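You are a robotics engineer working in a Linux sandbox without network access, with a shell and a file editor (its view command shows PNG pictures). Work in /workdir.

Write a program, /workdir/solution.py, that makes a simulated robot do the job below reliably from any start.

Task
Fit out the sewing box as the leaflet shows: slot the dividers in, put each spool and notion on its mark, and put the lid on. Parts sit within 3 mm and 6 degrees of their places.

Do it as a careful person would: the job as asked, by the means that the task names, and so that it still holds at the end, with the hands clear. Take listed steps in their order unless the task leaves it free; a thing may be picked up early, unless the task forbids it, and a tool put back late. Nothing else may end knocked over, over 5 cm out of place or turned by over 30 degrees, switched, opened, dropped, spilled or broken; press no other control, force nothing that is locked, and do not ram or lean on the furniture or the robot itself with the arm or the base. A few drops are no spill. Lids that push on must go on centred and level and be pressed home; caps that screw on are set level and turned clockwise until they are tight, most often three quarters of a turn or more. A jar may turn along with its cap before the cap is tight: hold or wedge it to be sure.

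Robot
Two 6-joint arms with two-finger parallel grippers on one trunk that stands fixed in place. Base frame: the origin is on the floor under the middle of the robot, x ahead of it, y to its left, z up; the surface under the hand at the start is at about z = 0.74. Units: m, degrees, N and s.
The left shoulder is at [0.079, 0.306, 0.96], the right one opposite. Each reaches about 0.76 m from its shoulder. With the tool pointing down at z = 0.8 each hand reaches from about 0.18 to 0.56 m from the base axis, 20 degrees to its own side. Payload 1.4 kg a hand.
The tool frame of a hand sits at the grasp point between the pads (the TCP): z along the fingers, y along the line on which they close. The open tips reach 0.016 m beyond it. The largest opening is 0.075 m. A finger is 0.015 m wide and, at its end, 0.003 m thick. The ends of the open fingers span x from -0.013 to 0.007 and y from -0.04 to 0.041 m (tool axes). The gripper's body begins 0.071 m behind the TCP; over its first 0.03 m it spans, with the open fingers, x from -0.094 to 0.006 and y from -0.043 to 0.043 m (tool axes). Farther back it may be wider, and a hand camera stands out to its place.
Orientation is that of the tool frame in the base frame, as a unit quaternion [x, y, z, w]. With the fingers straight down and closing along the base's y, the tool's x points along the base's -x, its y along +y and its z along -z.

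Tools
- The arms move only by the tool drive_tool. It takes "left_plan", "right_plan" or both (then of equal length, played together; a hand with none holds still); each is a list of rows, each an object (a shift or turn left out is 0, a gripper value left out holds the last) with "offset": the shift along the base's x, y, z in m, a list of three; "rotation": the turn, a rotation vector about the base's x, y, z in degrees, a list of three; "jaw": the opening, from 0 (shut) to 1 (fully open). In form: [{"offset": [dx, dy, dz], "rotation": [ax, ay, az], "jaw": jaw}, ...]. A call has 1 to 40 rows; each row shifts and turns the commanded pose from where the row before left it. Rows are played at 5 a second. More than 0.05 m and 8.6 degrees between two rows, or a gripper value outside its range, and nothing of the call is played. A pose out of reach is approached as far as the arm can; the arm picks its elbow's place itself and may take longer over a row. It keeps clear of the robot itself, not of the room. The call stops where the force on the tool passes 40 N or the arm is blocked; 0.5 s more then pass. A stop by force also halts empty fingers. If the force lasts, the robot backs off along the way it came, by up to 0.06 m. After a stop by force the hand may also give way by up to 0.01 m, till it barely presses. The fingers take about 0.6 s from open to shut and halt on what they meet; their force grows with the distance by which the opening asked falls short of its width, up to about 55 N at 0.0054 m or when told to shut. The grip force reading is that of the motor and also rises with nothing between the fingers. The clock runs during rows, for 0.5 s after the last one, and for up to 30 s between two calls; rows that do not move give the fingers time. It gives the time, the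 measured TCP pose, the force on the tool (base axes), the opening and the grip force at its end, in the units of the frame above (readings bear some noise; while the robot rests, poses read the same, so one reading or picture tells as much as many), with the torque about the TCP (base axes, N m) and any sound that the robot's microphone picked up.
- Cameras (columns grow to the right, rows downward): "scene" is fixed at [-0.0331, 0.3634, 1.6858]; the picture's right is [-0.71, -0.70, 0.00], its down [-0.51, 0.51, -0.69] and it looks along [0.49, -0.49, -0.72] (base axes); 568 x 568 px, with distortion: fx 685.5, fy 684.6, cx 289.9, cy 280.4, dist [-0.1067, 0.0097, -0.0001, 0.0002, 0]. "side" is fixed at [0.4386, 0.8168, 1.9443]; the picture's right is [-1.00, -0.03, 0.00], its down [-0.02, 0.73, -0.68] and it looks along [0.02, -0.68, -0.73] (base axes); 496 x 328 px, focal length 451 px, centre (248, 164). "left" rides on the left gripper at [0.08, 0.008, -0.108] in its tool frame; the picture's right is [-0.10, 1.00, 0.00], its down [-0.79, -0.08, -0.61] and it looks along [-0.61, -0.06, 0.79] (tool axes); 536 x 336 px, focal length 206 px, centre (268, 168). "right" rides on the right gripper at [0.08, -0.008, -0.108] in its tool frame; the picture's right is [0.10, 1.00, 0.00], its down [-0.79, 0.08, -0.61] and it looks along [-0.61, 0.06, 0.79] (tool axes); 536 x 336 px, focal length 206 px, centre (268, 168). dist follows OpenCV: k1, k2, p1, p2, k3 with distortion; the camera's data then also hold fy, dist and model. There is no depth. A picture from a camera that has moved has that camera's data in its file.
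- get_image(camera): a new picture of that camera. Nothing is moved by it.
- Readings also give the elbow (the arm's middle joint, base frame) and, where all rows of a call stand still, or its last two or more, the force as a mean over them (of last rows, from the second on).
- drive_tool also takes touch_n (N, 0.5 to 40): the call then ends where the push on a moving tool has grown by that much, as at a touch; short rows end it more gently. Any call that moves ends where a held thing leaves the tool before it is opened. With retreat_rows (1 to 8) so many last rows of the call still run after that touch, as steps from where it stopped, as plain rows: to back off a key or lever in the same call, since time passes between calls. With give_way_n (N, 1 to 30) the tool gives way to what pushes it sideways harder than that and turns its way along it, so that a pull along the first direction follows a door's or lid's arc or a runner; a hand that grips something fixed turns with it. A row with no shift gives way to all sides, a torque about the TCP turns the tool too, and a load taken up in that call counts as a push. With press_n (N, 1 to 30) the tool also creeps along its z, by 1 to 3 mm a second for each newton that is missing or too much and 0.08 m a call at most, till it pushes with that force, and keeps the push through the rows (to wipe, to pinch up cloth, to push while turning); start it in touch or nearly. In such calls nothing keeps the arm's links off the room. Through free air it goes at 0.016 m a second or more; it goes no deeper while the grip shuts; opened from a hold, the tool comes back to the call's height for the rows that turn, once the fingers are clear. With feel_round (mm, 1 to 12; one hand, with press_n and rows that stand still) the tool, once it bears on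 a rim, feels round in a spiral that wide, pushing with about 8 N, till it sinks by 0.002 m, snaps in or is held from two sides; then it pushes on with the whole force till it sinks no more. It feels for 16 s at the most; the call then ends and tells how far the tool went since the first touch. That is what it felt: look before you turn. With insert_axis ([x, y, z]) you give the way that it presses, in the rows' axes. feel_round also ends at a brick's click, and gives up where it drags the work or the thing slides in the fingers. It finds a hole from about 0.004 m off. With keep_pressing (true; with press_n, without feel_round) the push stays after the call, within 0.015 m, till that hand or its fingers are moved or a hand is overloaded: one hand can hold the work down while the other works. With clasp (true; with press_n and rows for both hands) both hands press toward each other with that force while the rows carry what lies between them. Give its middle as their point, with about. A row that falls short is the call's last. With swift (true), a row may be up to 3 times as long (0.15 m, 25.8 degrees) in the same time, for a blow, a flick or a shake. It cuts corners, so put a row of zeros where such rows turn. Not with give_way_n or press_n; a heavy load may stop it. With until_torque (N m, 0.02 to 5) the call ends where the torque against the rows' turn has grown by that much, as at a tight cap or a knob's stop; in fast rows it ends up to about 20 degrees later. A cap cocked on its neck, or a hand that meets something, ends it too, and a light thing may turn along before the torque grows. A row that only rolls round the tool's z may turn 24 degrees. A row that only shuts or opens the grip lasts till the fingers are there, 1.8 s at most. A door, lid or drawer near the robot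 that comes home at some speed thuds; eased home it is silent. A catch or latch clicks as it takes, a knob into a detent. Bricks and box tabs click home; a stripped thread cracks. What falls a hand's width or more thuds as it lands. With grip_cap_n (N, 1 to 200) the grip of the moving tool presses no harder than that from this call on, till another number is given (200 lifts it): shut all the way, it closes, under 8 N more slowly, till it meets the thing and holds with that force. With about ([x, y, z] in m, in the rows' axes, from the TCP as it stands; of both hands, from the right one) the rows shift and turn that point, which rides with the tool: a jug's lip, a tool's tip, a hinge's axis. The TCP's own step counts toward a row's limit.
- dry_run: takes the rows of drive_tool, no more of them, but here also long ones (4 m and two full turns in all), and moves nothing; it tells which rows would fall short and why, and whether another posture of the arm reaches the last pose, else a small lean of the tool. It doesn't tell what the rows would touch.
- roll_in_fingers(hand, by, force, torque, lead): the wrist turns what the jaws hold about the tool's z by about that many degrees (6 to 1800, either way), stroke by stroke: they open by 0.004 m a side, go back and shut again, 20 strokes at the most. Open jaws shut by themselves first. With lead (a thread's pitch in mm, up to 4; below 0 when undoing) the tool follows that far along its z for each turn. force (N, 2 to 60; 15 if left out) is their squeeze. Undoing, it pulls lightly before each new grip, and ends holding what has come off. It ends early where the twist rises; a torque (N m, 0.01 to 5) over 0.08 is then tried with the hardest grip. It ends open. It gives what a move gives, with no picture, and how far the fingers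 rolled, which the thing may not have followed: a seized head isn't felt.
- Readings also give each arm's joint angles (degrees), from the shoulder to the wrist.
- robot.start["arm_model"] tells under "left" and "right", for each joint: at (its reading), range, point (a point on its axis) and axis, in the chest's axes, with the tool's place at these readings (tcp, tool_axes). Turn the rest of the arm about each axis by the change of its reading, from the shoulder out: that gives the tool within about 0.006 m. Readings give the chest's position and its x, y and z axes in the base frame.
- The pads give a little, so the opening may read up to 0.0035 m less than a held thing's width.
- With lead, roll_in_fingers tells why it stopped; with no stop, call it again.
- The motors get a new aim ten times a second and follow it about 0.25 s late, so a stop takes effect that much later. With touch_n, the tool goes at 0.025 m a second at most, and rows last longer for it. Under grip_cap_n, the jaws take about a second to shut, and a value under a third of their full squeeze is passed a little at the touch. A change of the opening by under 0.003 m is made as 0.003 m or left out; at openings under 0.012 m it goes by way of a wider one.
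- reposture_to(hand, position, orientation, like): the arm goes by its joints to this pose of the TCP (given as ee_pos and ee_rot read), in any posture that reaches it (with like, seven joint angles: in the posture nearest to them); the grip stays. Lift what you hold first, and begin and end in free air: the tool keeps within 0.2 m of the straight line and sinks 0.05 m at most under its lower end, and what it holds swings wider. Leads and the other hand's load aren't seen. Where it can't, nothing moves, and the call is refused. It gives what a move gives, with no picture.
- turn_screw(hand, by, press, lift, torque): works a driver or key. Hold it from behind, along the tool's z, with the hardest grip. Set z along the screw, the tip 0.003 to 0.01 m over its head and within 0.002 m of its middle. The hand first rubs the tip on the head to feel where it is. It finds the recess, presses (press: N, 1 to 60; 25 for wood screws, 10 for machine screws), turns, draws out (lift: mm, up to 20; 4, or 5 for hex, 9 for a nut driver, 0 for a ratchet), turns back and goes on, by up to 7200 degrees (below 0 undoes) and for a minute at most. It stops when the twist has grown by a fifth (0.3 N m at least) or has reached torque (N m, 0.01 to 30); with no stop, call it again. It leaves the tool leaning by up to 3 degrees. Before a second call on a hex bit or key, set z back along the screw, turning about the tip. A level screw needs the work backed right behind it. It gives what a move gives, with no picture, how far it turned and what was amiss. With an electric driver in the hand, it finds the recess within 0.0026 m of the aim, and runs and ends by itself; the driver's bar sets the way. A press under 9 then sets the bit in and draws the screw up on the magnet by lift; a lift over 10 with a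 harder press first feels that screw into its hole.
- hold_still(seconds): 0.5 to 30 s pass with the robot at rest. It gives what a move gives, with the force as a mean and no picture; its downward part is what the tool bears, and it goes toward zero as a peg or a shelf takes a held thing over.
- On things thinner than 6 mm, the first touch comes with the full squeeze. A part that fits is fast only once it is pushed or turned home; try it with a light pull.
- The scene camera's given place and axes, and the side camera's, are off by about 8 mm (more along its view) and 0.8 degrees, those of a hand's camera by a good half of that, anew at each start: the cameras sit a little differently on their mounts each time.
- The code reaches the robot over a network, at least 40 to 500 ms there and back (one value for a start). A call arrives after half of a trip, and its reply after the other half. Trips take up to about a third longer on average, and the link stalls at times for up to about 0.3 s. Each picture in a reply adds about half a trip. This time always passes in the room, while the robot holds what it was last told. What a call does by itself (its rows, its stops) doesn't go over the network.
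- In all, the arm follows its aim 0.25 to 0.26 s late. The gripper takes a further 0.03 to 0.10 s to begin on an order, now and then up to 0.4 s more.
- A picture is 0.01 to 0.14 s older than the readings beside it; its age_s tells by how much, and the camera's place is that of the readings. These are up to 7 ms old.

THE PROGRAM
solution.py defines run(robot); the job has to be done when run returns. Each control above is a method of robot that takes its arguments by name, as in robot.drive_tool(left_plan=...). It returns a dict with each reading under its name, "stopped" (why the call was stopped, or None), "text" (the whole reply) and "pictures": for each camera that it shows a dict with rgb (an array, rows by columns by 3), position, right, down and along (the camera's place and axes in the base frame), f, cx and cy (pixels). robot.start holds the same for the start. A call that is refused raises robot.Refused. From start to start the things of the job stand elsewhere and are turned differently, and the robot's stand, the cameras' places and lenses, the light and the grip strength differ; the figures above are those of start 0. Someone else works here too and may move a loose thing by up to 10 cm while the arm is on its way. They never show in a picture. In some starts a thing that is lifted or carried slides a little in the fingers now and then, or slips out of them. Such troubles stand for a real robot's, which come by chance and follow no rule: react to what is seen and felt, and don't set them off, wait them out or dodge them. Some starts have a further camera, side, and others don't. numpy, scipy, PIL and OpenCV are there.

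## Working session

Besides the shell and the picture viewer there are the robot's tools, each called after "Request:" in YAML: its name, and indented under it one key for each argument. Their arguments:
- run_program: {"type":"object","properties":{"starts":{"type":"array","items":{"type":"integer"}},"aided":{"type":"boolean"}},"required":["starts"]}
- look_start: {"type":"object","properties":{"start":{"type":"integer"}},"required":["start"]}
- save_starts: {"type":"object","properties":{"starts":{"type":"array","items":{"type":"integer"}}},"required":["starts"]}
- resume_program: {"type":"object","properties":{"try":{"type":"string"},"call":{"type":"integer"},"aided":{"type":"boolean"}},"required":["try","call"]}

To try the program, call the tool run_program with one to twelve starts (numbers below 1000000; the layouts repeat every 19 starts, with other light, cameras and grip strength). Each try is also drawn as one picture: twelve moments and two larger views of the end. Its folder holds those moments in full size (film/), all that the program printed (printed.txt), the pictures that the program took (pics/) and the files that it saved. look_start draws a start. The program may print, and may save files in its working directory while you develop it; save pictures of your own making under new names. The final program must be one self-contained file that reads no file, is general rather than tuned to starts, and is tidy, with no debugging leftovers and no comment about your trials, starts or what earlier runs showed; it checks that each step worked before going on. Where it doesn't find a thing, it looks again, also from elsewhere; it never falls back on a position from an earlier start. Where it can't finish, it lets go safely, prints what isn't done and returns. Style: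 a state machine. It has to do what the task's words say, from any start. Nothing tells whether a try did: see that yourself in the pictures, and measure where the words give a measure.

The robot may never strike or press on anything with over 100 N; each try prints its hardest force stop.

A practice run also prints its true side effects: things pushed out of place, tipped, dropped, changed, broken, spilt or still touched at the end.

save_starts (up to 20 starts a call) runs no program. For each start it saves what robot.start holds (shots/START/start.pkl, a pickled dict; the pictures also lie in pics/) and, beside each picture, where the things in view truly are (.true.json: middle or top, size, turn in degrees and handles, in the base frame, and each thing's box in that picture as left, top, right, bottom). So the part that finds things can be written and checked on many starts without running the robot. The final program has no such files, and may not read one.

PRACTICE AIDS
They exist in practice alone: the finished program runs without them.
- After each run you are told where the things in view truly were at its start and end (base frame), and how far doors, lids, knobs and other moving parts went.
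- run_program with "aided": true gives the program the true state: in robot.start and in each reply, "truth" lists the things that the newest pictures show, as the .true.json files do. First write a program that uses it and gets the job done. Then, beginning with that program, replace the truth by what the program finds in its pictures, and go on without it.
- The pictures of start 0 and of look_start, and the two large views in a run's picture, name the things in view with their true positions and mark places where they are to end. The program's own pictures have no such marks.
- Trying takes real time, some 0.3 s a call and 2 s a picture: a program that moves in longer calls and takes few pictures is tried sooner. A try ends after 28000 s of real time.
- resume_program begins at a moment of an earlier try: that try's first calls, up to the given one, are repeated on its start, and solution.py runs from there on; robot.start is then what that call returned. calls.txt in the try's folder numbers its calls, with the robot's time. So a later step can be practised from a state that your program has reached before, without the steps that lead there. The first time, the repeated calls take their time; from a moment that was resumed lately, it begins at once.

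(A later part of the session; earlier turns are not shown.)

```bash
        level = [end @ flat(0, 0, 0, np.arctan2(*(thing.pose() @ end)[2, 1::-1])) for end in ends]
        return [pose @ spin for pose in level for spin in spins(24)]

    def lean(self, thing):
        lean = lean_of(thing.pose())
        return min(lean, np.pi - lean) if self.reversible(thing) else lean

    # -- what is in the way

    def clearance(self, arm, tool, width, obstacles, most=6.0):
        """The least gap between the hand and anything near it."""
        for k, (solid, pose) in enumerate(arm.gripper(tool, width)):
            spare = 0 if k < 2 else 3
            points = carry(pose, solid.points)
            gap = min(most + spare, (points[:, 2] - self.scene.ground(points)).min() + (2.5 if k < 2 else 0))
            for other, place in obstacles:
                gap = gap_between(solid, pose, other, place, gap) if gap > spare else gap
            most = gap - spare
        return most

    def obstacles(self, without=()):
        return [(TRUNK, np.eye(4))] + [(thing.solid, thing.pose()) for thing in self.scene.known()[1:]
                                      if thing not in without]

    def best_pose(self, arm, options, grip, load, widths, obstacles, limit=np.inf):
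        """The cheapest of (pose of the thing, cost): its cost, number and the jaws' width."""
        ranked = []
        for number, (pose, cost) in enumerate(options):
            tool = pose @ grip
            if tool[2, 2] < -0.6 and cost < limit:
                cost += arm.strain(tool) / 2
                if cost < limit:
                    ranked.append((cost + arm.strain(lifted(tool, load)) / 2, number, tool))
        best = (limit, None, None)
        for cost, number, tool in sorted(ranked, key=lambda entry: entry[0]):
            for width in widths:
                if cost < best[0]:
                    gap = self.clearance(arm, tool, width, obstacles)
                    total = cost + 3 * (1 - gap / 6) ** 2 if gap > 0.7 else np.inf
                    best = (total, number, width) if total < best[0] else best
        return best

    def in_base(self, goals, final):
        base = self.scene.box.pose() if final else np.eye(4)
        return [(base @ pose, cost) for pose, cost in goals]

    def transfer(self, thing, grips, goals, final=False, ignore=()):
        """The best Move of a thing to one of some goals, or None."""
        sources = self.sources(thing)
        starts = [(thing.pose() @ pose, 0.0) for pose in sources]
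        around, ahead = self.obstacles(ignore), self.obstacles((thing, *ignore))
        limit, best = np.inf, None
        for grip, arm in itertools.product(sorted(grips, key=lambda grip: grip.cost), self.arms):
            load = carry(inverse(grip.pose), thing.solid.points[::3])
            widths = [min(grip.width + extra, FULL_OPEN) for extra in (16, 9)]
            first, source, opening = self.best_pose(arm, starts, grip.pose, load, widths, around,
                                                    limit - grip.cost)
            if source is not None:
                second, goal, _ = self.best_pose(arm, self.in_base(goals, final), grip.pose, load,
                                                 [grip.width + 5], ahead, limit - grip.cost - first)
                if goal is not None:
                    limit = grip.cost + first + second
                    best = Move(thing, arm, grip._replace(pose=sources[source] @ grip.pose), opening,
                                [(pose @ inverse(sources[source]), cost) for pose, cost in goals], final)
        LOG('   plan', thing.name, 'final' if final else 'spot', '%.2f' % limit, best and (best.arm.name, best.opening, best.grip.pose[:3, 3], round(np.arccos(-best.grip.pose[2, 2]) / DEG)))  # DEV
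        return best and (limit, best)

    def goal_for(self, move):
        """The goal that suits the way the thing now sits in the hand, or None."""
        thing, grip = move.thing, inverse(move.thing.local)
        load = carry(thing.local, thing.solid.points[::3])
        _, number, _ = self.best_pose(move.arm, self.in_base(move.goals, move.final), grip, load,
                                      [move.grip.width + 3], self.obstacles([thing]))
        return None if number is None else move.goals[number][0]

    # -- free places

    def is_level(self, solid, pose, margin=10):
        points = carry(pose, solid.points[::3])
        points = np.vstack([points + (x, y, 0) for x in (-margin, margin) for y in (-margin, margin)])
        return np.ptp(self.scene.ground(points)) < 2 and points[:, 0].min() > 185

    def room(self, thing, pose, most=50.0):
        """The gap between a thing at a pose and the others, the box's station included."""
        box = self.scene.box
        for other in self.scene.known()[1:]:
            if other is not thing:
                solid = BOX_SPACE if other is box else other.solid
                most = gap_between(thing.solid, pose, solid, other.pose(), most)
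        if self.station is not None:
            most = gap_between(thing.solid, pose, BOX_SPACE, self.station, most)
        return most

    def spots(self, thing, orientations, count=6):
        """Free resting poses within easy reach, with costs; `orientations` gives them per place."""
        centre, goals, taken = thing.centre()[:2], [], []
        places = np.mgrid[225:530:20, -560:370:20].reshape(2, -1).T
        reach = np.min([np.linalg.norm(places - arm.shoulder[:2], axis=1) for arm in self.arms], 0)
        costs = np.linalg.norm(places - centre, axis=1) / 400 + (np.maximum(abs(reach - 320), 60) - 60) / 80
        for least in (40, 22):
            for k in costs.argsort():
                if len(taken) == count or costs[k] > 2.5:
                    break
                if all(np.linalg.norm(places[k] - other) > 55 for other in taken):
                    poses = [self.scene.rested(thing.solid, places[k], turn) for turn in orientations(places[k])]
                    tested = poses[:1] if len(poses) == 12 and thing in self.scene.small else poses
                    free = [pose for pose in tested
                            if self.is_level(thing.solid, pose) and self.room(thing, pose) > least]
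                    if free:
                        taken.append(places[k])
                        goals += [(pose, costs[k] + (least < 40)) for pose in (free if tested is poses else poses)]
        return goals

    def standing_spots(self, thing):
        return self.spots(thing, lambda place: turns(12))

    def lying_spots(self, thing):
        """Poses lying with the top toward the nearer shoulder, ready to be stood up."""
        def orientations(place):
            x, y = min((arm.shoulder[:2] - place for arm in self.arms), key=np.linalg.norm)
            return [about(2, np.arctan2(y, x) + yaw * DEG) @ about(1, np.pi / 2) @ about(2, spin)
                    for yaw in (-25, 0, 25) for spin in (0, np.pi)]
        return self.spots(thing, orientations)

    # -- routes

    def step_for(self, thing, final, ignore=()):
        """The next move that brings a thing toward its seat, or just out of the way."""
        if thing in self.scene.small and self.lean(thing) > 45 * DEG:
            height, width = self.waists[thing]
            middle = (0, 0, thing.solid.middle[2])
            upright = grips_at((0, 0, height), 0, width, (-40, -45, -50), (6, 10, 13))
            across = grips_at(middle, 0, width, (90, -90, 70, -70, 135, -135), (6, 10, 12))
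            endwise = [Grip(frame(middle, about(1, np.pi / 2) @ about(2, turn) @ frame()[:3, :3]) @ frame((0, 0, -depth)),
                            thing.solid.high[2], 0.6 + depth / 20) for turn in (0, np.pi) for depth in (6, 11)]
            options = [(0, upright, self.standing_spots), (2.5, across + endwise, self.lying_spots)]
        else:
            seat = lambda _: [(self.seats[thing].pose @ spin, 0.0) for spin in self.symmetries(thing)]
            options = [(0, self.grips(thing), seat)] if final else []
            if thing not in self.scene.dividers:
                options.append((2.5, self.grips(thing), self.standing_spots))
        limit, best = np.inf, None
        for extra, grips, goals in options:
            if limit > extra + 1:
                found = self.transfer(thing, grips, goals(thing), final and goals is options[0][2]
                                      and self.lean(thing) <= 45 * DEG, ignore)
                if found and found[0] + extra < limit:
                    limit, best = found[0] + extra, found[1]
        return best

    def choose_station(self):
        """Where the box can stand within reach of both hands, with the least to clear away."""
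        scene, best = self.scene, np.inf
        for x, y in itertools.product(range(280, 345, 10), range(-60, 61, 15)):
            pose = flat(x, y, TABLE, np.pi / 2)
            cost = abs(x - 315) / 60 + (y / 50) ** 2 + len(self.in_station(pose))
            if cost < best and self.is_level(BOX_SPACE, pose, 12):
                best, self.station = cost, pose

    def in_station(self, pose):
        return [thing for thing in (*self.scene.small, self.scene.lid, *self.scene.dividers)
                if thing.local is not None and thing.holder is None
                and gap_between(BOX_SPACE, pose, thing.solid, thing.pose()) < 18]

    def box_is_handy(self):
        pose = self.scene.box.pose()
        return (250 < pose[0, 3] < 375 and abs(pose[1, 3]) < 100 and lean_of(pose) < 1.5 * DEG
                and abs(pose[0, 0]) < 0.6)

    def box_move(self, ignore=()):
        goals = [(self.station @ flat(0, 0, 0, yaw * DEG), abs(wrap(2 * yaw * DEG)))
                 for yaw in (0, 180)]
        found = self.transfer(self.scene.box, self.grips(self.scene.box), goals, ignore=ignore)
        return found and found[1]

    def move_for(self, thing):
        """The next move for a thing: its own, or that of something in its way."""
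        scene = self.scene
        if thing is scene.box:
            if self.station is None:
                self.choose_station()
            for other in self.in_station(self.station):
                move = self.step_for(other, False)
                if move:
                    return move
        plan = self.box_move if thing is scene.box else lambda ignore=(): self.step_for(thing, True, ignore)
        move = plan()
        if move is None:
            loose = [other for other in scene.small if other is not thing and other.local is not None
                     and other.holder is None]
            for other in sorted(loose, key=lambda other: np.linalg.norm(other.centre() - thing.centre()))[:3]:
                if plan([other]) and (move := self.step_for(other, False)):
                    break
        return move

    def viewpoint(self, arm, target, worker, tool):
        """A pose from which an idle hand's camera sees a point from the side."""
        obstacles = worker.gripper(tool, 40) + [(TRUNK, np.eye(4))]
        if worker.held is not None:
            obstacles.append((worker.held.solid, tool @ worker.held.local))
        across = unit((tool @ worker.mount)[:2, 3] - target[:2])
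        ranked = []
        for x, y, heading, tilt in itertools.product(range(240, 470, 45), (120, 160, 200, 240, 280),
                                                     range(-150, 151, 30), (15, 30)):
            pose = lifted(tool_pose((x, target[1] + y * arm.side, TABLE), heading * DEG, tilt * DEG))
            camera = pose @ arm.mount
            right, down, ahead = carry(inverse(camera), target)
            if ahead > 0 and abs(right) < 0.7 * ahead and -0.55 < down / ahead < 0.05:
                sight = camera[:3, 3] - target
                ranked.append((np.linalg.norm(sight) / 150 + abs(unit(sight[:2]) @ across) / 3
                               + unit(sight)[2] + down / ahead + arm.strain(pose), pose))
        for cost, pose in sorted(ranked, key=lambda entry: entry[0]):
            if cost < np.inf and self.clearance(arm, pose, FULL_OPEN, obstacles, 45) >= 45:
                return pose
        return None


E
python - <<'E'
s=open('/workdir/src/s7_plan.py').read()
# end grips: the fingers close along the thing's axis and point along its x
s=s.replace("Grip(frame(middle, about(1, np.pi / 2) @ about(2, turn) @ frame()[:3, :3]) @ frame((0, 0, -depth)),\n                            thing.solid.high[2], 0.6 + depth / 20) for turn in (0, np.pi) for depth in (6, 11)]",
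"Grip(frame(middle, about(1, np.pi / 2) @ about(2, turn)) @ frame((0, 0, -depth)),\n                            thing.solid.high[2], 0.6 + depth / 20)\n                       for turn in (-np.pi / 2, np.pi / 2) for depth in (6, 11)]")
open('/workdir/src/s7_plan.py','w').write(s)
E
cat > src/s8_job.py <<'E'
# --------------------------------------------------------------------- job

# Pairs of poses (x, y, z, heading, tilt), left and right, that overlook the workplace.
SURVEY = [((300, 60, 950, 0, 8), (300, -380, 950, 0, 8)),
          ((450, 80, 930, 0, 25), (380, -330, 900, 50, 15)),
          ((380, 150, 900, 50, 15), (460, -450, 930, -15, 25)),
          ((440, 290, 930, 0, 25), (460, -150, 930, 0, 25)),
          ((360, 300, 900, -55, 15), (380, -200, 900, -55, 15)),
          ((300, 320, 950, 0, 8), (300, -130, 950, 0, 8))]
SECOND_LOOK = [((270, 230, 930, 0, -12), (270, -470, 930, -20, -12)),
               ((290, 0, 930, -35, -10), (400, -500, 920, -45, 15)),
               ((400, 300, 920, 40, 10), (270, -230, 930, 0, -12)),
               ((480, 150, 910, -45, 25), (480, -330, 910, 0, 25))]
MOST_MOVES = 9


class State(enum.Enum):
    SURVEY, CHOOSE, SEARCH, APPROACH, GRASP, CARRY, SET_DOWN, INSERT, RELEASE, CHECK, DROPPED, \
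        PRESS, FINISH, DONE = range(14)


class Job:
    """The state machine: each state is a method that returns the next state."""

    def __init__(self, robot):
        belief = Belief()
        self.rig = Rig(robot, belief)
        self.scene = Scene(self.rig, belief)
        self.planner = Planner(self.scene)
        self.todo = list(self.planner.seats)
        self.given_up = []
        self.attempts, self.searches = Counter(), Counter()
        self.move = self.goal = self.wanted = None
        self.reviewed = False

    def run(self):
        state = State.SURVEY
        while state is not State.DONE:
            LOG.state(self, state)  # DEV
            state = getattr(self, state.name.lower())()

    # -- helpers

    def overlook(self, poses, widths):
        """Take both hands to a pair of poses and take their pictures."""
        goals = {arm: tool_pose(pose[:3], pose[3] * DEG, pose[4] * DEG)
                 for arm, pose in zip(self.rig.arms, poses)}
        self.rig.travel(goals, dict.fromkeys(goals, widths))
        return [self.rig.picture(arm) for arm in self.rig.arms]

    def has_load(self):
        return self.move.arm.width > self.held_width - min(3.0, self.held_width / 2)

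    def goal_pose(self):
        return self.scene.box.pose() @ self.goal if self.move.final else self.goal

    def steer_load(self, height, speed=12.0):
        """Bring the held thing to a height above its goal."""
        tool = raised(self.goal_pose(), height) @ inverse(self.move.thing.local)
        return self.rig.steer(self.move.arm, tool, speed)

    def offsets(self, thing, goal):
        """How far the ends or the middle of a thing's foot are from their places at a goal."""
        if thing in self.scene.small:
            foot = [carry(inverse(goal), carry(goal, thing.solid.middle) * (1, 1, 0) + goal[2, 3] * UP)]
        else:
            foot = np.array([(-1, -1, 0), (-1, 1, 0), (1, -1, 0), (1, 1, 0)]) * thing.solid.high
        offsets = carry(thing.pose(), np.array(foot)) - carry(goal, np.array(foot))
        return offsets @ about(2, yaw_of(goal))

    def watch(self):
        """Look at the held thing and the box; false if either is lost."""
        thing, box = self.move.thing, self.scene.box
        thing.loosen(0.3, 0.3)
        self.scene.look(self.watchers, (thing, box) if self.move.final else (thing,))
        return self.has_load() and (box.local is not None or not self.move.final)

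    def misfit(self, thing):
        """A seated thing's greatest shift (mm) and turn (degrees) from its place in the box."""
        seat = self.planner.seats[thing].pose
        pose = inverse(self.scene.box.pose() @ seat) @ thing.pose()
        shift = np.linalg.norm(carry(pose, thing.solid.middle) - thing.solid.middle)
        lean = lean_of(pose)
        if self.planner.reversible(thing):
            lean = min(lean, np.pi - lean)
        yaw = 0 if thing in self.scene.small else abs(wrap(2 * yaw_of(pose))) / 2
        return shift, max(lean, yaw) / DEG

    def is_seated(self, thing):
        if thing not in self.scene.known() or self.scene.box.local is None:
            return False
        shift, turn = self.misfit(thing)
        LOG('   misfit', thing.name, '%.1f mm %.1f deg' % (shift, turn), (inverse(self.scene.box.pose() @ self.planner.seats[thing].pose) @ thing.pose())[:3, 3])  # DEV
        if thing in self.scene.small:
            return shift < 2.3 and turn < 5
        return shift < 1.6 and turn < 1.2

    # -- states

    def survey(self):
        """Calibrate the arms on the board and find all things."""
        views = []
        for number, poses in enumerate(SURVEY):
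            views += self.overlook(poses, 0 if number % 2 else FULL_OPEN)
        if self.scene.find_board(views) < 0.35:
            print('The project board was not found.')
            return State.FINISH
        self.scene.find_all(views)
        return State.CHOOSE

    def choose(self):
        """Decide on the next move."""
        scene, planner = self.scene, self.planner
        missing = [thing for thing in (scene.box, *self.todo) if thing.local is None]
        self.wanted = [thing for thing in missing if self.searches[thing] < 3]
        if self.wanted:
            return State.SEARCH
        if scene.box in missing or scene.box in self.given_up:
            return State.FINISH
        self.given_up += missing
        self.todo = [thing for thing in self.todo if thing not in self.given_up]
        if not self.todo or self.todo == [scene.lid] and self.given_up:
            return State.FINISH
        if planner.box_is_handy():
            planner.station, thing = None, self.todo[0]
        else:
            thing = scene.box
        self.attempts[thing] += 1
        allowed = MOST_MOVES * (3 if thing is scene.box else 1)
        self.move = planner.move_for(thing) if self.attempts[thing] <= allowed else None
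        if self.move is None:
            self.given_up.append(thing)
            return State.CHOOSE
        return State.APPROACH

    def search(self):
        """Look over the whole workplace for the things that are lost."""
        scene, views = self.scene, []
        self.searches.update(self.wanted)
        for arm in self.rig.arms:
            self.rig.go_home(arm)
        for tour in (SURVEY, SECOND_LOOK):
            for poses in tour:
                views += self.overlook(poses, FULL_OPEN)
            fit(scene.belief, views, scene.known(), scene.known() + scene.fingers, (6, 4, 2))
            for thing in self.wanted:
                if thing.local is None:
                    scene.relocate(thing, views)
            if all(thing.local is not None for thing in self.wanted):
                break
        return State.CHOOSE

    def approach(self):
        """Bring the open hand round the thing, looking on the way down."""
        thing, arm, grip, opening = self.move[:4]
        planned = thing.pose()
        self.rig.go_home(self.rig.other(arm))
        if not self.rig.travel({arm: raised(planned @ grip.pose, 55)}, {arm: opening}):
            return State.CHOOSE
        for height in (22, 0, None):
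            thing.loosen((1, 1, 0), (0, 0, 1))
            self.scene.look([arm], [thing])
            if thing not in self.scene.known() or abs(thing.pose() - planned)[:3, :3].max() > 0.25 \
                    or np.linalg.norm(thing.pose()[:3, 3] - planned[:3, 3]) > 12:
                self.rig.steer(arm, lifted(arm.pose()), 25)
                return State.CHOOSE
            if height is not None:
                self.rig.steer(arm, raised(thing.pose() @ grip.pose, height))
        return State.GRASP

    def grasp(self):
        """Close the hand, lift the thing and see how it sits."""
        thing, arm, grip, opening = self.move[:4]
        miss = (thing.pose() @ grip.pose)[:3, 3] - arm.pose()[:3, 3]
        LOG('   grasp miss', miss)  # DEV
        if np.linalg.norm(miss) > 1.5:
            self.rig.steer(arm, thing.pose() @ grip.pose)
        seat = self.planner.seats.get(thing)
        self.rig.jaws(arm, 0, seat.force if seat else 200)
        self.held_width = arm.width
        LOG('   width', arm.width, grip.width, self.rig.reply[arm.name + '_grip_force'])  # DEV
        if not max(grip.width - 6, 1.5) < arm.width < grip.width + 3:
            self.rig.jaws(arm, opening)
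            self.rig.steer(arm, lifted(arm.pose()), 25)
            thing.loosen((5, 5, 0.5), (2, 2, 10))
            return State.CHOOSE
        local = inverse(arm.pose()) @ thing.pose()
        local[1, 3] -= (local @ grip.pose)[1, 3]
        thing.put(arm.pose() @ local, (1.5, 0.5, 1.5), (1.5, 2, 2), arm)
        arm.held, self.watchers = thing, [arm]
        self.rig.steer(arm, lifted(arm.pose(), carry(local, thing.solid.points)), 15)
        if not self.has_load():
            return State.DROPPED
        self.scene.look([arm], [thing])
        return State.CARRY

    def carry(self):
        """Take the thing to above its goal."""
        thing, arm = self.move[:2]
        self.goal = self.planner.goal_for(self.move) if self.scene.box.local is not None else None
        if self.goal is None:
            spots = self.planner.standing_spots(thing) + self.planner.lying_spots(thing)
            self.move = self.move._replace(goals=spots, final=False)
            self.goal = self.planner.goal_for(self.move)
            if self.goal is None:
                return State.FINISH
        height = 25 + (self.planner.seats[thing].mouth if self.move.final else 25)
        tool = self.goal_pose() @ inverse(thing.local)
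        self.rig.travel({arm: raised(tool, height)}, speed=25)
        if not self.has_load():
            return State.DROPPED
        thing.loosen((1.5, 0.2, 1.5), (0.3, 2, 0.3))
        other = self.rig.other(arm)
        if self.move.final and thing not in self.scene.small and other not in self.watchers:
            pose = self.planner.viewpoint(other, self.goal_pose()[:3, 3] + 20 * UP, arm, tool)
            if pose is not None and self.rig.travel({other: pose}, {other: FULL_OPEN}):
                self.watchers = [arm, other]
        return State.INSERT if self.move.final else State.SET_DOWN

    def set_down(self):
        """Lower the thing onto a free spot."""
        for height in (12, -2):
            if not self.watch():
                return State.DROPPED
            self.steer_load(height)
        if self.offsets(self.move.thing, self.goal)[:, 2].min() > 0:
            self.steer_load(-2)
        return State.RELEASE

    def insert(self):
        """Line the thing up with its seat and lower it in."""
        thing, box = self.move.thing, self.scene.box
        seat, planned = self.planner.seats[thing], box.pose()
        for attempt in range(6):
            for step in range(8):
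                if not self.watch():
                    return State.CARRY if self.has_load() else State.DROPPED
                if np.linalg.norm(box.pose()[:3, 3] - planned[:3, 3]) > 15:
                    self.rig.go_home(self.rig.other(self.move.arm))
                    self.watchers = [self.move.arm]
                    return State.CARRY
                offsets = self.offsets(thing, self.goal_pose())
                LOG('   align', offsets[[0, -1]].ravel())  # DEV
                if (abs(offsets[:, :2]) < np.array(seat.tolerance) * (1 + step / 8)).all() \
                        and offsets[:, 2].max() < seat.mouth + 7:
                    break
                self.steer_load(seat.mouth + (4 if offsets[:, 2].min() < seat.mouth + 15 else 7))
            self.steer_load(seat.mouth - 8, 4)
            LOG('   entered', self.offsets(thing, self.goal_pose())[[0, -1]].ravel(), self.move.arm.force)  # DEV
            box.loosen((1, 1, 0), (0, 0, 0.5))
            thing.loosen((1, 0.1, 1), (0.2, 2, 0.2))
            if not self.watch():
                return State.CARRY if self.has_load() else State.DROPPED
            LOG('   seen', self.offsets(thing, self.goal_pose())[[0, -1]].ravel())  # DEV
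            if self.offsets(thing, self.goal_pose())[:, 2].max() < seat.mouth - 2.5:
                for height in (-2, -4):
                    self.steer_load(height, 6)
                    box.loosen((0.7, 0.7, 0), (0, 0, 0.3))
                    thing.loosen((0.5, 0.1, 0.5), (0.2, 1, 0.2))
                    self.watch()
                    LOG('   down', self.offsets(thing, self.goal_pose())[[0, -1]].ravel(), self.move.arm.force)  # DEV
                    if self.offsets(thing, self.goal_pose())[:, 2].mean() < 1.2:
                        return State.RELEASE
                if thing is self.scene.lid:
                    return State.RELEASE
            self.rig.relax(self.move.arm)
            self.steer_load(seat.mouth + 5)
            box.loosen((1, 1, 0), (0, 0, 0.5))
        self.move = self.move._replace(goals=[])
        return State.CARRY

    def release(self):
        """Let go and draw the hand back."""
        thing, arm, grip = self.move[:3]
        self.rig.relax(arm)
        pose = thing.pose()
        self.rig.jaws(arm, grip.width + 6)
        arm.held = None
        if self.move.final:
            thing.put(pose, (1, 1, 1), (2, 2, 1), self.scene.box)
        else:
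            self.scene.settle(thing, self.scene.rested(thing.solid, thing.centre(), self.goal[:3, :3]))
        self.rig.steer(arm, raised(arm.pose(), 15), 6)
        self.rig.play({arm: [raised(arm.aim, 12 * k) for k in (1, 2, 3)]}, rest=0)
        self.rig.jaws(arm, FULL_OPEN)
        return State.CHECK

    def check(self):
        """See where the thing has come to rest."""
        thing, arm = self.move[:2]
        self.scene.box.loosen((0.5, 0.5, 0), (0, 0, 0.3))
        self.scene.look(self.watchers, (thing, self.scene.box) if self.move.final else (thing,))
        if self.move.final and self.is_seated(thing):
            self.todo.remove(thing)
        elif self.move.final and thing is self.scene.lid and thing.local is not None:
            return State.PRESS
        return State.CHOOSE

    def press(self):
        return State.FINISH

    def dropped(self):
        """The thing has left the hand: see where it went."""
        thing, arm = self.move[:2]
        print(f'The {thing.name} slipped out of the fingers.')
        arm.held = thing.holder = thing.local = None
        self.rig.relax(arm)
        self.rig.jaws(arm, FULL_OPEN)
        self.rig.steer(arm, lifted(arm.pose()), 25)
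        self.scene.relocate(thing, self.scene.look(self.watchers))
        return State.CHOOSE

    def finish(self):
        """Leave the hands empty and clear, and tell what is not done."""
        for arm in self.rig.arms:
            self.rig.go_home(arm)
        undone = [thing.name for thing in self.planner.seats if thing in self.todo + self.given_up]
        print('Not done: ' + ', '.join(undone) if undone else 'The sewing box is fitted out and closed.')
        return State.DONE


def run(robot):
    Job(robot).run()
E
cat > dev.py <<'E'


# ---- development wrapper
import pickle as _pickle, traceback as _tb, time as _time
class _Log:
    verbose=False; stop=None; rec=None; lines=[]
    def __call__(s,*a):
        s.lines.append(' '.join(map(str,a)))
        if s.rec is None or getattr(s.rec,'offline',False) is True: print(*a)
    def fine(s,*a):
        if s.verbose: print(*a)
    def state(s,job,st):
        s.job=job; r=getattr(job.rig,'reply',None) or {}
        s(f'[{len(s.rec.log)-1} t={r.get("t",0):.0f}]',st.name,job.move.thing.name if job.move and st.name not in('CHOOSE','SEARCH','FINISH') else '')
        if STOP and STOP(job,st): raise KeyboardInterrupt
LOG=_Log(); STOP=None
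class _Rec:
    offline=False
    def __init__(s,robot):
        s.r=robot; s.Refused=robot.Refused; s.start=robot.start; s.log=[('start',{},s.pack(robot.start))]
    def pack(s,r):
        r=dict(r); r['pictures']={k:dict(p,rgb=cv2.imencode('.png',p['rgb'])[1]) for k,p in (r.get('pictures') or {}).items()}; return r
    def __getattr__(s,n):
        def call(**k):
            r=getattr(s.r,n)(**k); s.log.append((n,k,s.pack(r)))
            if r.get('stopped') or 'out of reach' in r['text']: LOG('   !!',r.get('stopped'),r['text'][:260].split('\nt:')[0])
            if r.get('sound') or r.get('sounds'): LOG('   sound',r.get('sound') or r.get('sounds'))
            return r
        return call
_run=run
def run(robot):
    np.set_printoptions(precision=1,suppress=True,linewidth=170)
    if getattr(robot,'offline',False) is True: LOG.rec=robot; return _run(robot)
    LOG.rec=rec=_Rec(robot)
    try: _run(rec)
    except KeyboardInterrupt: pass
    except Exception: LOG(_tb.format_exc()); print(_tb.format_exc()[-400:])
    finally: _pickle.dump(rec.log,open('rec.pkl','wb')); open('log.txt','w').write('\n'.join(LOG.lines)+'\n')
E
cat > build.sh <<'E'
#!/bin/bash
# build.sh [extra python line]  -> lib.py and solution.py (with the dev wrapper)
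cd /workdir
cat src/s0_geom.py src/s1a_paint.py src/s1_solid.py src/s[2-8]_*.py dev.py > lib.py
cp lib.py solution.py; [ -n "$1" ] && echo "$1" >> solution.py; true
E
./build.sh; cat > t_plan.py <<'E'
from ds import *
import sys,pickle,os
def scene_of(run):
    R=rp.Replay(run); job=Job(R); b=job.scene.belief; V=[]
    for name,k,r in R.all[1:]:
        if name=='get_image':
            arm=job.rig.left if k['camera']=='left' else job.rig.right; V.append(View(rp.unpack(r)['pictures'][arm.name],arm,job.rig.arms))
            if len(V)==12: break
        else:
            for a in job.rig.arms: a.read(r)
    f=f'v/sc_{run}.pkl'
    if os.path.exists(f):
        d=pickle.load(open(f,'rb'))
        for a,(e,m) in zip(job.rig.arms,d[0]): a.errors,a.mount=e,m
        for t,T in zip(job.scene.all,d[1]): t.local=T
        job.scene.rack.solid=RACK
    else:
        job.scene.find_board(V); job.scene.find_all(V); pickle.dump(([(a.errors,a.mount) for a in job.rig.arms],[None if t.local is None else t.pose() for t in job.scene.all]),open(f,'wb'))
    return job
for run in sys.argv[1:]:
    job=scene_of(run); P=job.planner; sc=job.scene; print(run); t0=time.time()
    for n in range(45):
        if not job.todo: break
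        if P.box_is_handy(): P.station=None; th=job.todo[0]
        else: th=sc.box
        if th.local is None: print('  missing',th.name); job.todo.pop(0); continue
        S.LOG.rec=S._Rec; t=time.time(); m=P.move_for(th)
        if m is None:
            print('  NONE',th.name,S.LOG.lines[-3:])
            if th is sc.box: break
            job.todo.pop(0); continue
        x=m.thing; tool=x.pose()@m.grip.pose; x.holder=m.arm; x.local=inverse(m.grip.pose); g=P.goal_for(m); x.holder=None; x.local=sc.box.pose()@g if m.final else g; T=x.local@m.grip.pose
        ht=lambda T:'(%.0f,%.0f,%.0f h%.0f t%.0f)'%(*T[:3,3],np.arctan2(-T[0,1],T[1,1])/DEG,np.arcsin(np.clip(-T[2,0],-1,1))/DEG)
        print('  ',x.name[:11],m.arm.name[0],ht(tool),ht(T),'F' if m.final else '',[l.split()[-1 if 'None' in l else 0] and [w for w in l.split() if '.' in w or w=='inf'][0] for l in S.LOG.lines],'%.0fs'%(time.time()-t)); S.LOG.lines.clear()
        if m.final: job.todo.pop(0); x.put(x.local,1,1,sc.box)
E
python t_plan.py 009_start0
```

```text
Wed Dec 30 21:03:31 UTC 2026
009_start0
   box r (554,-317,777 h-87 t8) (369,-1,769 h90 t8)  ['0.31'] 0s
   long divide r (582,-40,781 h-0 t28) (300,-58,775 h90 t28) F ['1.26'] 0s
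   first short r (621,2,779 h-0 t44) (281,36,774 h-0 t44) F ['3.69'] 0s
   second shor l (621,44,779 h-0 t44) (281,-36,774 h-0 t44) F ['3.56'] 0s
   yellow spoo r (326,-294,783 h7 t10) (334,-17,789 h75 t10) F ['0.04'] 0s
   pink spool l (515,60,790 h-28 t20) (334,18,789 h-90 t20) F ['0.15'] 0s
   blue spool l (396,-19,758 h1 t40) (347,184,781 h60 t-50)  ['3.05'] 0s
   blue spool l (344,180,783 h-15 t10) (334,56,789 h-90 t10) F ['0.09'] 0s
   teal spool r (452,-136,791 h25 t10) (334,87,789 h90 t10) F ['0.04'] 0s
   needle case r (407,-145,784 h27 t10) (333,-88,790 h60 t10) F ['0.04'] 0s
   thimble r (494,-99,771 h20 t30) (334,-61,769 h90 t30) F ['1.03'] 1s
   pin tin r (476,-493,789 h-23 t10) (266,-72,787 h45 t10) F ['0.00'] 0s
   measuring t r (428,-304,768 h2 t29) (266,-2,770 h90 t10) F ['0.45'] 0s
   pincushion l (423,61,772 h-34 t13) (266,71,775 h-0 t-0) F ['0.70'] 1s
   lid r (630,-528,802 h-30 t36) (298,-3,819 h60 t36) F ['1.89'] 0s
```

```bash
cd /workdir; ls; wc -l src/*.py dev.py; cat build.sh; cat dev.py
```

```text
ak.py
build.sh
bundle.py
dev.py
dims.py
ds.py
ex_lib.py
f_all.py
f_dims.py
f_ff.py
f_fing.py
f_intr.py
f_intr2.py
f_k1.py
f_k2.py
f_k3.py
f_k4.py
f_kin.py
f_pal.py
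f_pal2.py
f_small.py
geo.py
lib.py
mont.py
old
pics
rerun.py
rp.py
runs
shots
solution.py
src
start0
t1.py
t_cal.py
t_find.py
t_plan.py
t_zoom.py
tools.py
v
vis0.py
x_box.py
x_dith.py
x_survey.py
  161 src/s0_geom.py
  126 src/s1_solid.py
   51 src/s1a_paint.py
   89 src/s2_shapes.py
  185 src/s3_model.py
  242 src/s4_vision.py
  110 src/s5_robot.py
  208 src/s6_scene.py
  296 src/s7_plan.py
  323 src/s8_job.py
   38 dev.py
 1829 total
#!/bin/bash
# build.sh [extra python line]  -> lib.py and solution.py (with the dev wrapper)
cd /workdir
cat src/s0_geom.py src/s1a_paint.py src/s1_solid.py src/s[2-8]_*.py dev.py > lib.py
cp lib.py solution.py; [ -n "$1" ] && echo "$1" >> solution.py; true


# ---- development wrapper
import pickle as _pickle, traceback as _tb, time as _time
class _Log:
    verbose=False; stop=None; rec=None; lines=[]
    def __call__(s,*a):
        s.lines.append(' '.join(map(str,a)))
        if s.rec is None or getattr(s.rec,'offline',False) is True: print(*a)
    def fine(s,*a):
        if s.verbose: print(*a)
    def state(s,job,st):
        s.job=job; r=getattr(job.rig,'reply',None) or {}
        s(f'[{len(s.rec.log)-1} t={r.get("t",0):.0f}]',st.name,job.move.thing.name if job.move and st.name not in('CHOOSE','SEARCH','FINISH') else '')
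        if STOP and STOP(job,st): raise KeyboardInterrupt
LOG=_Log(); STOP=None
class _Rec:
    offline=False
    def __init__(s,robot):
        s.r=robot; s.Refused=robot.Refused; s.start=robot.start; s.log=[('start',{},s.pack(robot.start))]
    def pack(s,r):
        r=dict(r); r['pictures']={k:dict(p,rgb=cv2.imencode('.png',p['rgb'])[1]) for k,p in (r.get('pictures') or {}).items()}; return r
    def __getattr__(s,n):
        def call(**k):
            r=getattr(s.r,n)(**k); s.log.append((n,k,s.pack(r)))
            if r.get('stopped') or 'out of reach' in r['text']: LOG('   !!',r.get('stopped'),r['text'][:260].split('\nt:')[0])
            if r.get('sound') or r.get('sounds'): LOG('   sound',r.get('sound') or r.get('sounds'))
            return r
        return call
_run=run
def run(robot):
    np.set_printoptions(precision=1,suppress=True,linewidth=170)
    if getattr(robot,'offline',False) is True: LOG.rec=robot; return _run(robot)
    LOG.rec=rec=_Rec(robot)
    try: _run(rec)
    except KeyboardInterrupt: pass
    except Exception: LOG(_tb.format_exc()); print(_tb.format_exc()[-400:])
    finally: _pickle.dump(rec.log,open('rec.pkl','wb')); open('log.txt','w').write('\n'.join(LOG.lines)+'\n')
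```

```bash
cd /workdir; cat src/s0_geom.py src/s2_shapes.py
```

```text
"""Fit out the sewing box: dividers, spools, notions and lid.

The two hand cameras are matched against solid models of the things.  One
Kalman filter holds the poses of the things together with the errors of the
arms and of the camera mounts, so every picture also refines the calibration.
Lengths are in millimetres and angles in radians unless a name says otherwise.
"""
import copy
import enum
import itertools
from collections import Counter, namedtuple

import cv2
import numpy as np
from scipy.linalg import block_diag
from scipy.spatial import ConvexHull
from scipy.spatial.transform import Rotation

DEG = np.pi / 180
TABLE = 740.0
UP = np.array([0.0, 0.0, 1.0])


# ---------------------------------------------------------------- geometry

def unit(v):
    return v / (np.linalg.norm(v, axis=-1, keepdims=True) + 1e-12)


def about(axis, angle):
    """Rotation matrix about the x (0), y (1) or z (2) axis."""
    i, j = (axis + 1) % 3, (axis + 2) % 3
    m = np.eye(3)
    m[i, i] = m[j, j] = np.cos(angle)
    m[j, i] = np.sin(angle)
    m[i, j] = -m[j, i]
    return m


def frame(place=(0, 0, 0), turn=None):
    pose = np.eye(4)
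    pose[:3, 3] = place
    if turn is not None:
        pose[:3, :3] = turn
    return pose


def flat(x, y, z, yaw=0.0):
    return frame((x, y, z), about(2, yaw))


def inverse(pose):
    return frame(-pose[:3, :3].T @ pose[:3, 3], pose[:3, :3].T)


def carry(pose, points):
    return points @ pose[:3, :3].T + pose[:3, 3]


def rotation(vector):
    return cv2.Rodrigues(np.asarray(vector, float))[0]


def rotvec(matrix):
    return Rotation.from_matrix(matrix).as_rotvec()


def nudge(step):
    """Pose of a small step: a shift and a rotation vector."""
    return frame(step[:3], rotation(step[3:]))


def shifted(pose, by):
    return frame(by) @ pose


def raised(pose, height):
    return shifted(pose, UP * height)


def between(a, b, share):
    turn = rotation(share * rotvec(b[:3, :3] @ a[:3, :3].T))
    return frame(a[:3, 3] + share * (b[:3, 3] - a[:3, 3]), turn @ a[:3, :3])


def twists(pose):
    """Base-frame twists of the six small steps of a pose along its own axes."""
    axes = pose[:3, :3]
    swing = np.cross(pose[:3, 3], axes.T).T
    return np.block([[axes, swing], [np.zeros((3, 3)), axes]])


def yaw_of(pose):
    return np.arctan2(pose[1, 0], pose[0, 0])


def lean_of(pose):
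    return np.arccos(np.clip(pose[2, 2], -1, 1))


def wrap(angle):
    return (angle + np.pi) % (2 * np.pi) - np.pi


def spread(shift, turn):
    """Covariance of a pose from its deviations in mm and in degrees."""
    return np.diag(np.r_[np.ones(3) * shift, np.ones(3) * turn * DEG] ** 2)


# -------------------------------------------------------------- kinematics

DOWN = np.diag([-1.0, 1.0, -1.0])
UPPER_ARM = 264.0
FOREARM = np.array([245.0, 0.0, 60.0])
WRIST = 74.0
WRIST_TO_TCP = np.array([44.0, 0.0, 166.3])
JOINT_LOW = np.array([-100, -60, 33, -86, -82, -114]) * DEG
JOINT_HIGH = np.array([100, 100, 165, 86, 82, 114]) * DEG


def tool_pose(place, heading, tilt=0.0, roll=0.0):
    """Fingers down, turned to a heading; a positive tilt points them outward."""
    return frame(place, about(2, heading) @ about(1, -tilt) @ about(0, roll) @ DOWN)


def chain(shoulder, q):
    """The tool's pose, and a point on and the axis of each of the six joints."""
    swing = about(2, q[0])
    upper = swing @ about(1, q[1])
    fore = swing @ about(1, q[1] + q[2] - np.pi / 2)
    hand = swing @ about(1, q[1] + q[2] + q[3] - np.pi)
    rolled = hand @ about(0, -q[4])
    turn = rolled @ about(2, -q[5]) @ DOWN
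    root = shoulder + 20 * swing[:, 0]
    elbow = root + UPPER_ARM * upper[:, 2]
    knuckle = elbow + fore @ FOREARM
    wrist = knuckle - WRIST * hand[:, 2]
    points = np.array([shoulder, root, elbow, knuckle, wrist, wrist])
    axes = np.array([UP, swing[:, 1], swing[:, 1], swing[:, 1], -hand[:, 0], -rolled[:, 2]])
    return frame(wrist + turn @ WRIST_TO_TCP, turn), points, axes


def solve_joints(shoulder, pose):
    """Joint angles for a tool pose, or None where the arm is too short."""
    wrist = pose[:3, 3] - pose[:3, :3] @ WRIST_TO_TCP - shoulder
    swing = np.arctan2(wrist[1], wrist[0])
    m = about(2, -swing) @ pose[:3, :3] @ DOWN
    pitch = np.arctan2(m[0, 2], m[2, 2])
    out = np.hypot(wrist[0], wrist[1]) - 20 + WRIST * np.sin(pitch)
    up = wrist[2] + WRIST * np.cos(pitch)
    fore = np.linalg.norm(FOREARM)
    cosine = (out * out + up * up - UPPER_ARM ** 2 - fore ** 2) / (2 * UPPER_ARM * fore)
    if abs(cosine) > 1:
        return None
    bend = np.arccos(cosine)
    lift = np.arctan2(out, up) - np.arctan2(fore * np.sin(bend), UPPER_ARM + fore * cosine)
    elbow = bend + np.arctan2(FOREARM[2], FOREARM[0])
    return np.array([swing, lift, elbow, pitch - lift - elbow + np.pi,
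                     np.arcsin(np.clip(m[1, 2], -1, 1)), -np.arctan2(m[1, 0], m[1, 1])])


# ------------------------------------------------------------------ shapes

def finger(side, sections):
    """A piece of a finger whose pad is at y = 0, from rows of (z, back, front, inner, outer)."""
    return Solid([([(x, side * y, z) for z, back, front, *ys in pair
                    for x in (back, front) for y in ys], 'black')
                  for pair in zip(sections, sections[1:])], step=3)


def sewing_box():
    hulls = [block((-105, 105), (-65, 65), (0, FLOOR), 'liner')]
    for s in (-1, 1):
        hulls += [block((-113, 113), (65.1 * s, 73 * s), (0, SHOULDER), 'walnut'),
                  block((105.1 * s, 113 * s), (-65.1, 65.1), (0, SHOULDER), 'walnut'),
                  block((-108.8, 108.8), (65.1 * s, 68.8 * s), (SHOULDER, LIP), 'walnut'),
                  block((105.1 * s, 108.8 * s), (-65.1, 65.1), (SHOULDER, LIP), 'walnut')]
        for near, far in ((2.65, 6.2), (-2.65, -6.2)):
            hulls.append(block((101.3 * s, 105.1 * s), (near, far), (FLOOR, LIP), 'walnut'))
            hulls += [block((x + near, x + far), (61.2 * s, 65.1 * s), (FLOOR, LIP), 'walnut')
                      for x in (-CROSS_X, CROSS_X)]
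    cones = turned([(FLOOR, 23.1, 5.4, 5.4, 'beech'), (23.1, 25.9, 5.4, 3.4, 'beech')],
                   THIMBLE_X, ROW_Y)
    cones += turned([(FLOOR, 25.5, 12.25, 12.25, 'beech'), (25.5, 25.55, 9, 9, 'hole')],
                    NEEDLES_X, ROW_Y)
    for colour, x in PEG_X.items():
        cones += turned([(FLOOR, FLOOR + 0.1, 13.6, 13.6, colour), (FLOOR, 34, 3, 3, 'beech'),
                         (34, 36, 3, 2, 'beech')], x, ROW_Y)
    return Solid(hulls, cones)


def divider(half, notches, notch_z):
    """A slat with bevelled lower corners, of which only `notch_z` is left at the notches."""
    cuts = [-half + 2] + [x + d for x in notches for d in (-2.7, 2.7)] + [half - 2]
    hulls = [block(cuts[k:k + 2], (-2, 2), notch_z if k % 2 else (0, 28), 'beech')
             for k in range(len(cuts) - 1)]
    for s in (-1, 1):
        end = [(half - 2, 0), (half, 2), (half, 28), (half - 2, 28)]
        hulls.append(([(s * x, y, z) for x, z in end for y in (-2, 2)], 'beech'))
    return Solid(hulls, step=3)


def spool(colour):
    return Solid(cones=turned([(-0.05, 0, 4, 4, 'hole'), (0, 3, 14.4, 14.4, 'beech'),
                               (3, 42, 13.4, 13.4, colour), (42, 45, 14.4, 14.4, 'beech'),
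                               (45, 45.05, 4, 4, 'hole')]), step=3)


FLOOR, SHOULDER, LIP = 6.0, 25.5, 33.5
CROSS_X, ROW_Y, THIMBLE_X, NEEDLES_X = 35.7, 34.0, 56.1, 87.1
PEG_X = {'yellow': 16.3, 'pink': -16.3, 'blue': -55.1, 'teal': -87.6}
FINGERS = {side: finger(side, [(16, -6.1, 7, 0, 1.8), (4, -17.2, 7.3, 0, 3.85),
                               (-12.3, -29.1, 7.75, 0.4, 6.5), (-45, -58.5, 8.65, 2.4, 19.5)])
           for side in (-1, 1)}
KNUCKLES = {side: finger(side, [(-45, -59, 9, 2, 20.5), (-52, -66, 9.5, 2, 24.5),
                                (-70, -80, 10, 2, 25)]) for side in (-1, 1)}
HAND = Solid([block((-94, 10), (-48, 48), (-101, -71), 'black'),
              block((-10, 10), (-45, 45), (-71, -57), 'black'),
              block((-80, -10), (-35, 35), (-250, -101), 'black'),
              block((-10, 70), (-12, 12), (-124, -112), 'black')], step=8)
CAMERA = Solid([block((-13, 13), (-13, 13), (-26, 0), 'black')], step=6)
HAND_CORNERS = np.array([(x, y, z) for side in (-1, 1) for x, y, z in (
    (7, 40 * side, 16), (-7, 40 * side, 16), (-94, 48 * side, -71), (70, 24 * side, -94),
    (100, 24 * side, -112))])
TRUNK = Solid([block((-150, 110), (-200, 200), (TABLE, 1300), 'black')], step=40)
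BOX_SPACE = Solid([block((-113, 113), (-73, 73), (0, 36), 'walnut')], step=8)
BOARD = Solid([block((-155, 155), (-400, 400), (0, 7.9), 'beech'),
               block((-155, 155), (-400, 400), (7.9, 8), 'board')], step=10)
BOX = sewing_box()
RACK = Solid([block((-45, 45), (-65, 65), (0, 13), 'beech')], step=6)
RACK_ROWS = (-42, 0, 42)
FULL_RACK = Solid([block((-45, 45), (-65, 65), (0, 13), 'beech')]
                  + [block((-half, half), (y - 2, y + 2), (4, 32), 'beech')
                     for half, y in zip((104.5, 64.5, 64.5), RACK_ROWS)], step=4)
LID = Solid([block((-113, 113), (-73, 73), (0, 34.9), 'walnut'),
             block((-100.2, 100.2), (-60.2, 60.2), (34.9, 35), 'patch')],
            turned([(35, 45, 7.7, 7.7, 'brass'), (45, 56, 11.7, 11.7, 'brass')]), step=5)
LONG_DIVIDER = divider(104.5, (-CROSS_X, CROSS_X), (0, 13.6))
SHORT_DIVIDER = divider(64.5, (0,), (14.6, 28))
NEEDLE_CASE = Solid(cones=turned([(0, 20.8, 7.5, 7.5, 'purple'), (20.8, 32, 8.2, 8.2, 'white'),
                                  (32, 46.4, 8.2, 8.2, 'purple')]), step=2.5)
THIMBLE = Solid(cones=turned([(0, 20.8, 9.2, 7.4, 'brass'), (20.8, 23.3, 7.4, 6, 'brass')]), step=2.5)
TIN = Solid(cones=turned([(0, 33.4, 18.4, 18.4, 'green'), (33.4, 42.9, 19.5, 19.5, 'steel'),
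                          (42.9, 42.95, 16.4, 16.4, 'green')]), step=3)
TAPE = Solid(cones=turned([(0, 18.4, 18.7, 18.7, 'tape')]), step=3)
CUSHION = Solid(cones=turned([(0, 17.5, 22.4, 22.4, 'beech'), (17.5, 24, 21.3, 23.2, 'red'),
                              (24, 28, 23.2, 22.8, 'red'), (28, 34, 22.8, 20.7, 'red'),
                              (34, 39, 20.7, 16.3, 'red'), (39, 42, 16.3, 4, 'red')]), step=3)
```

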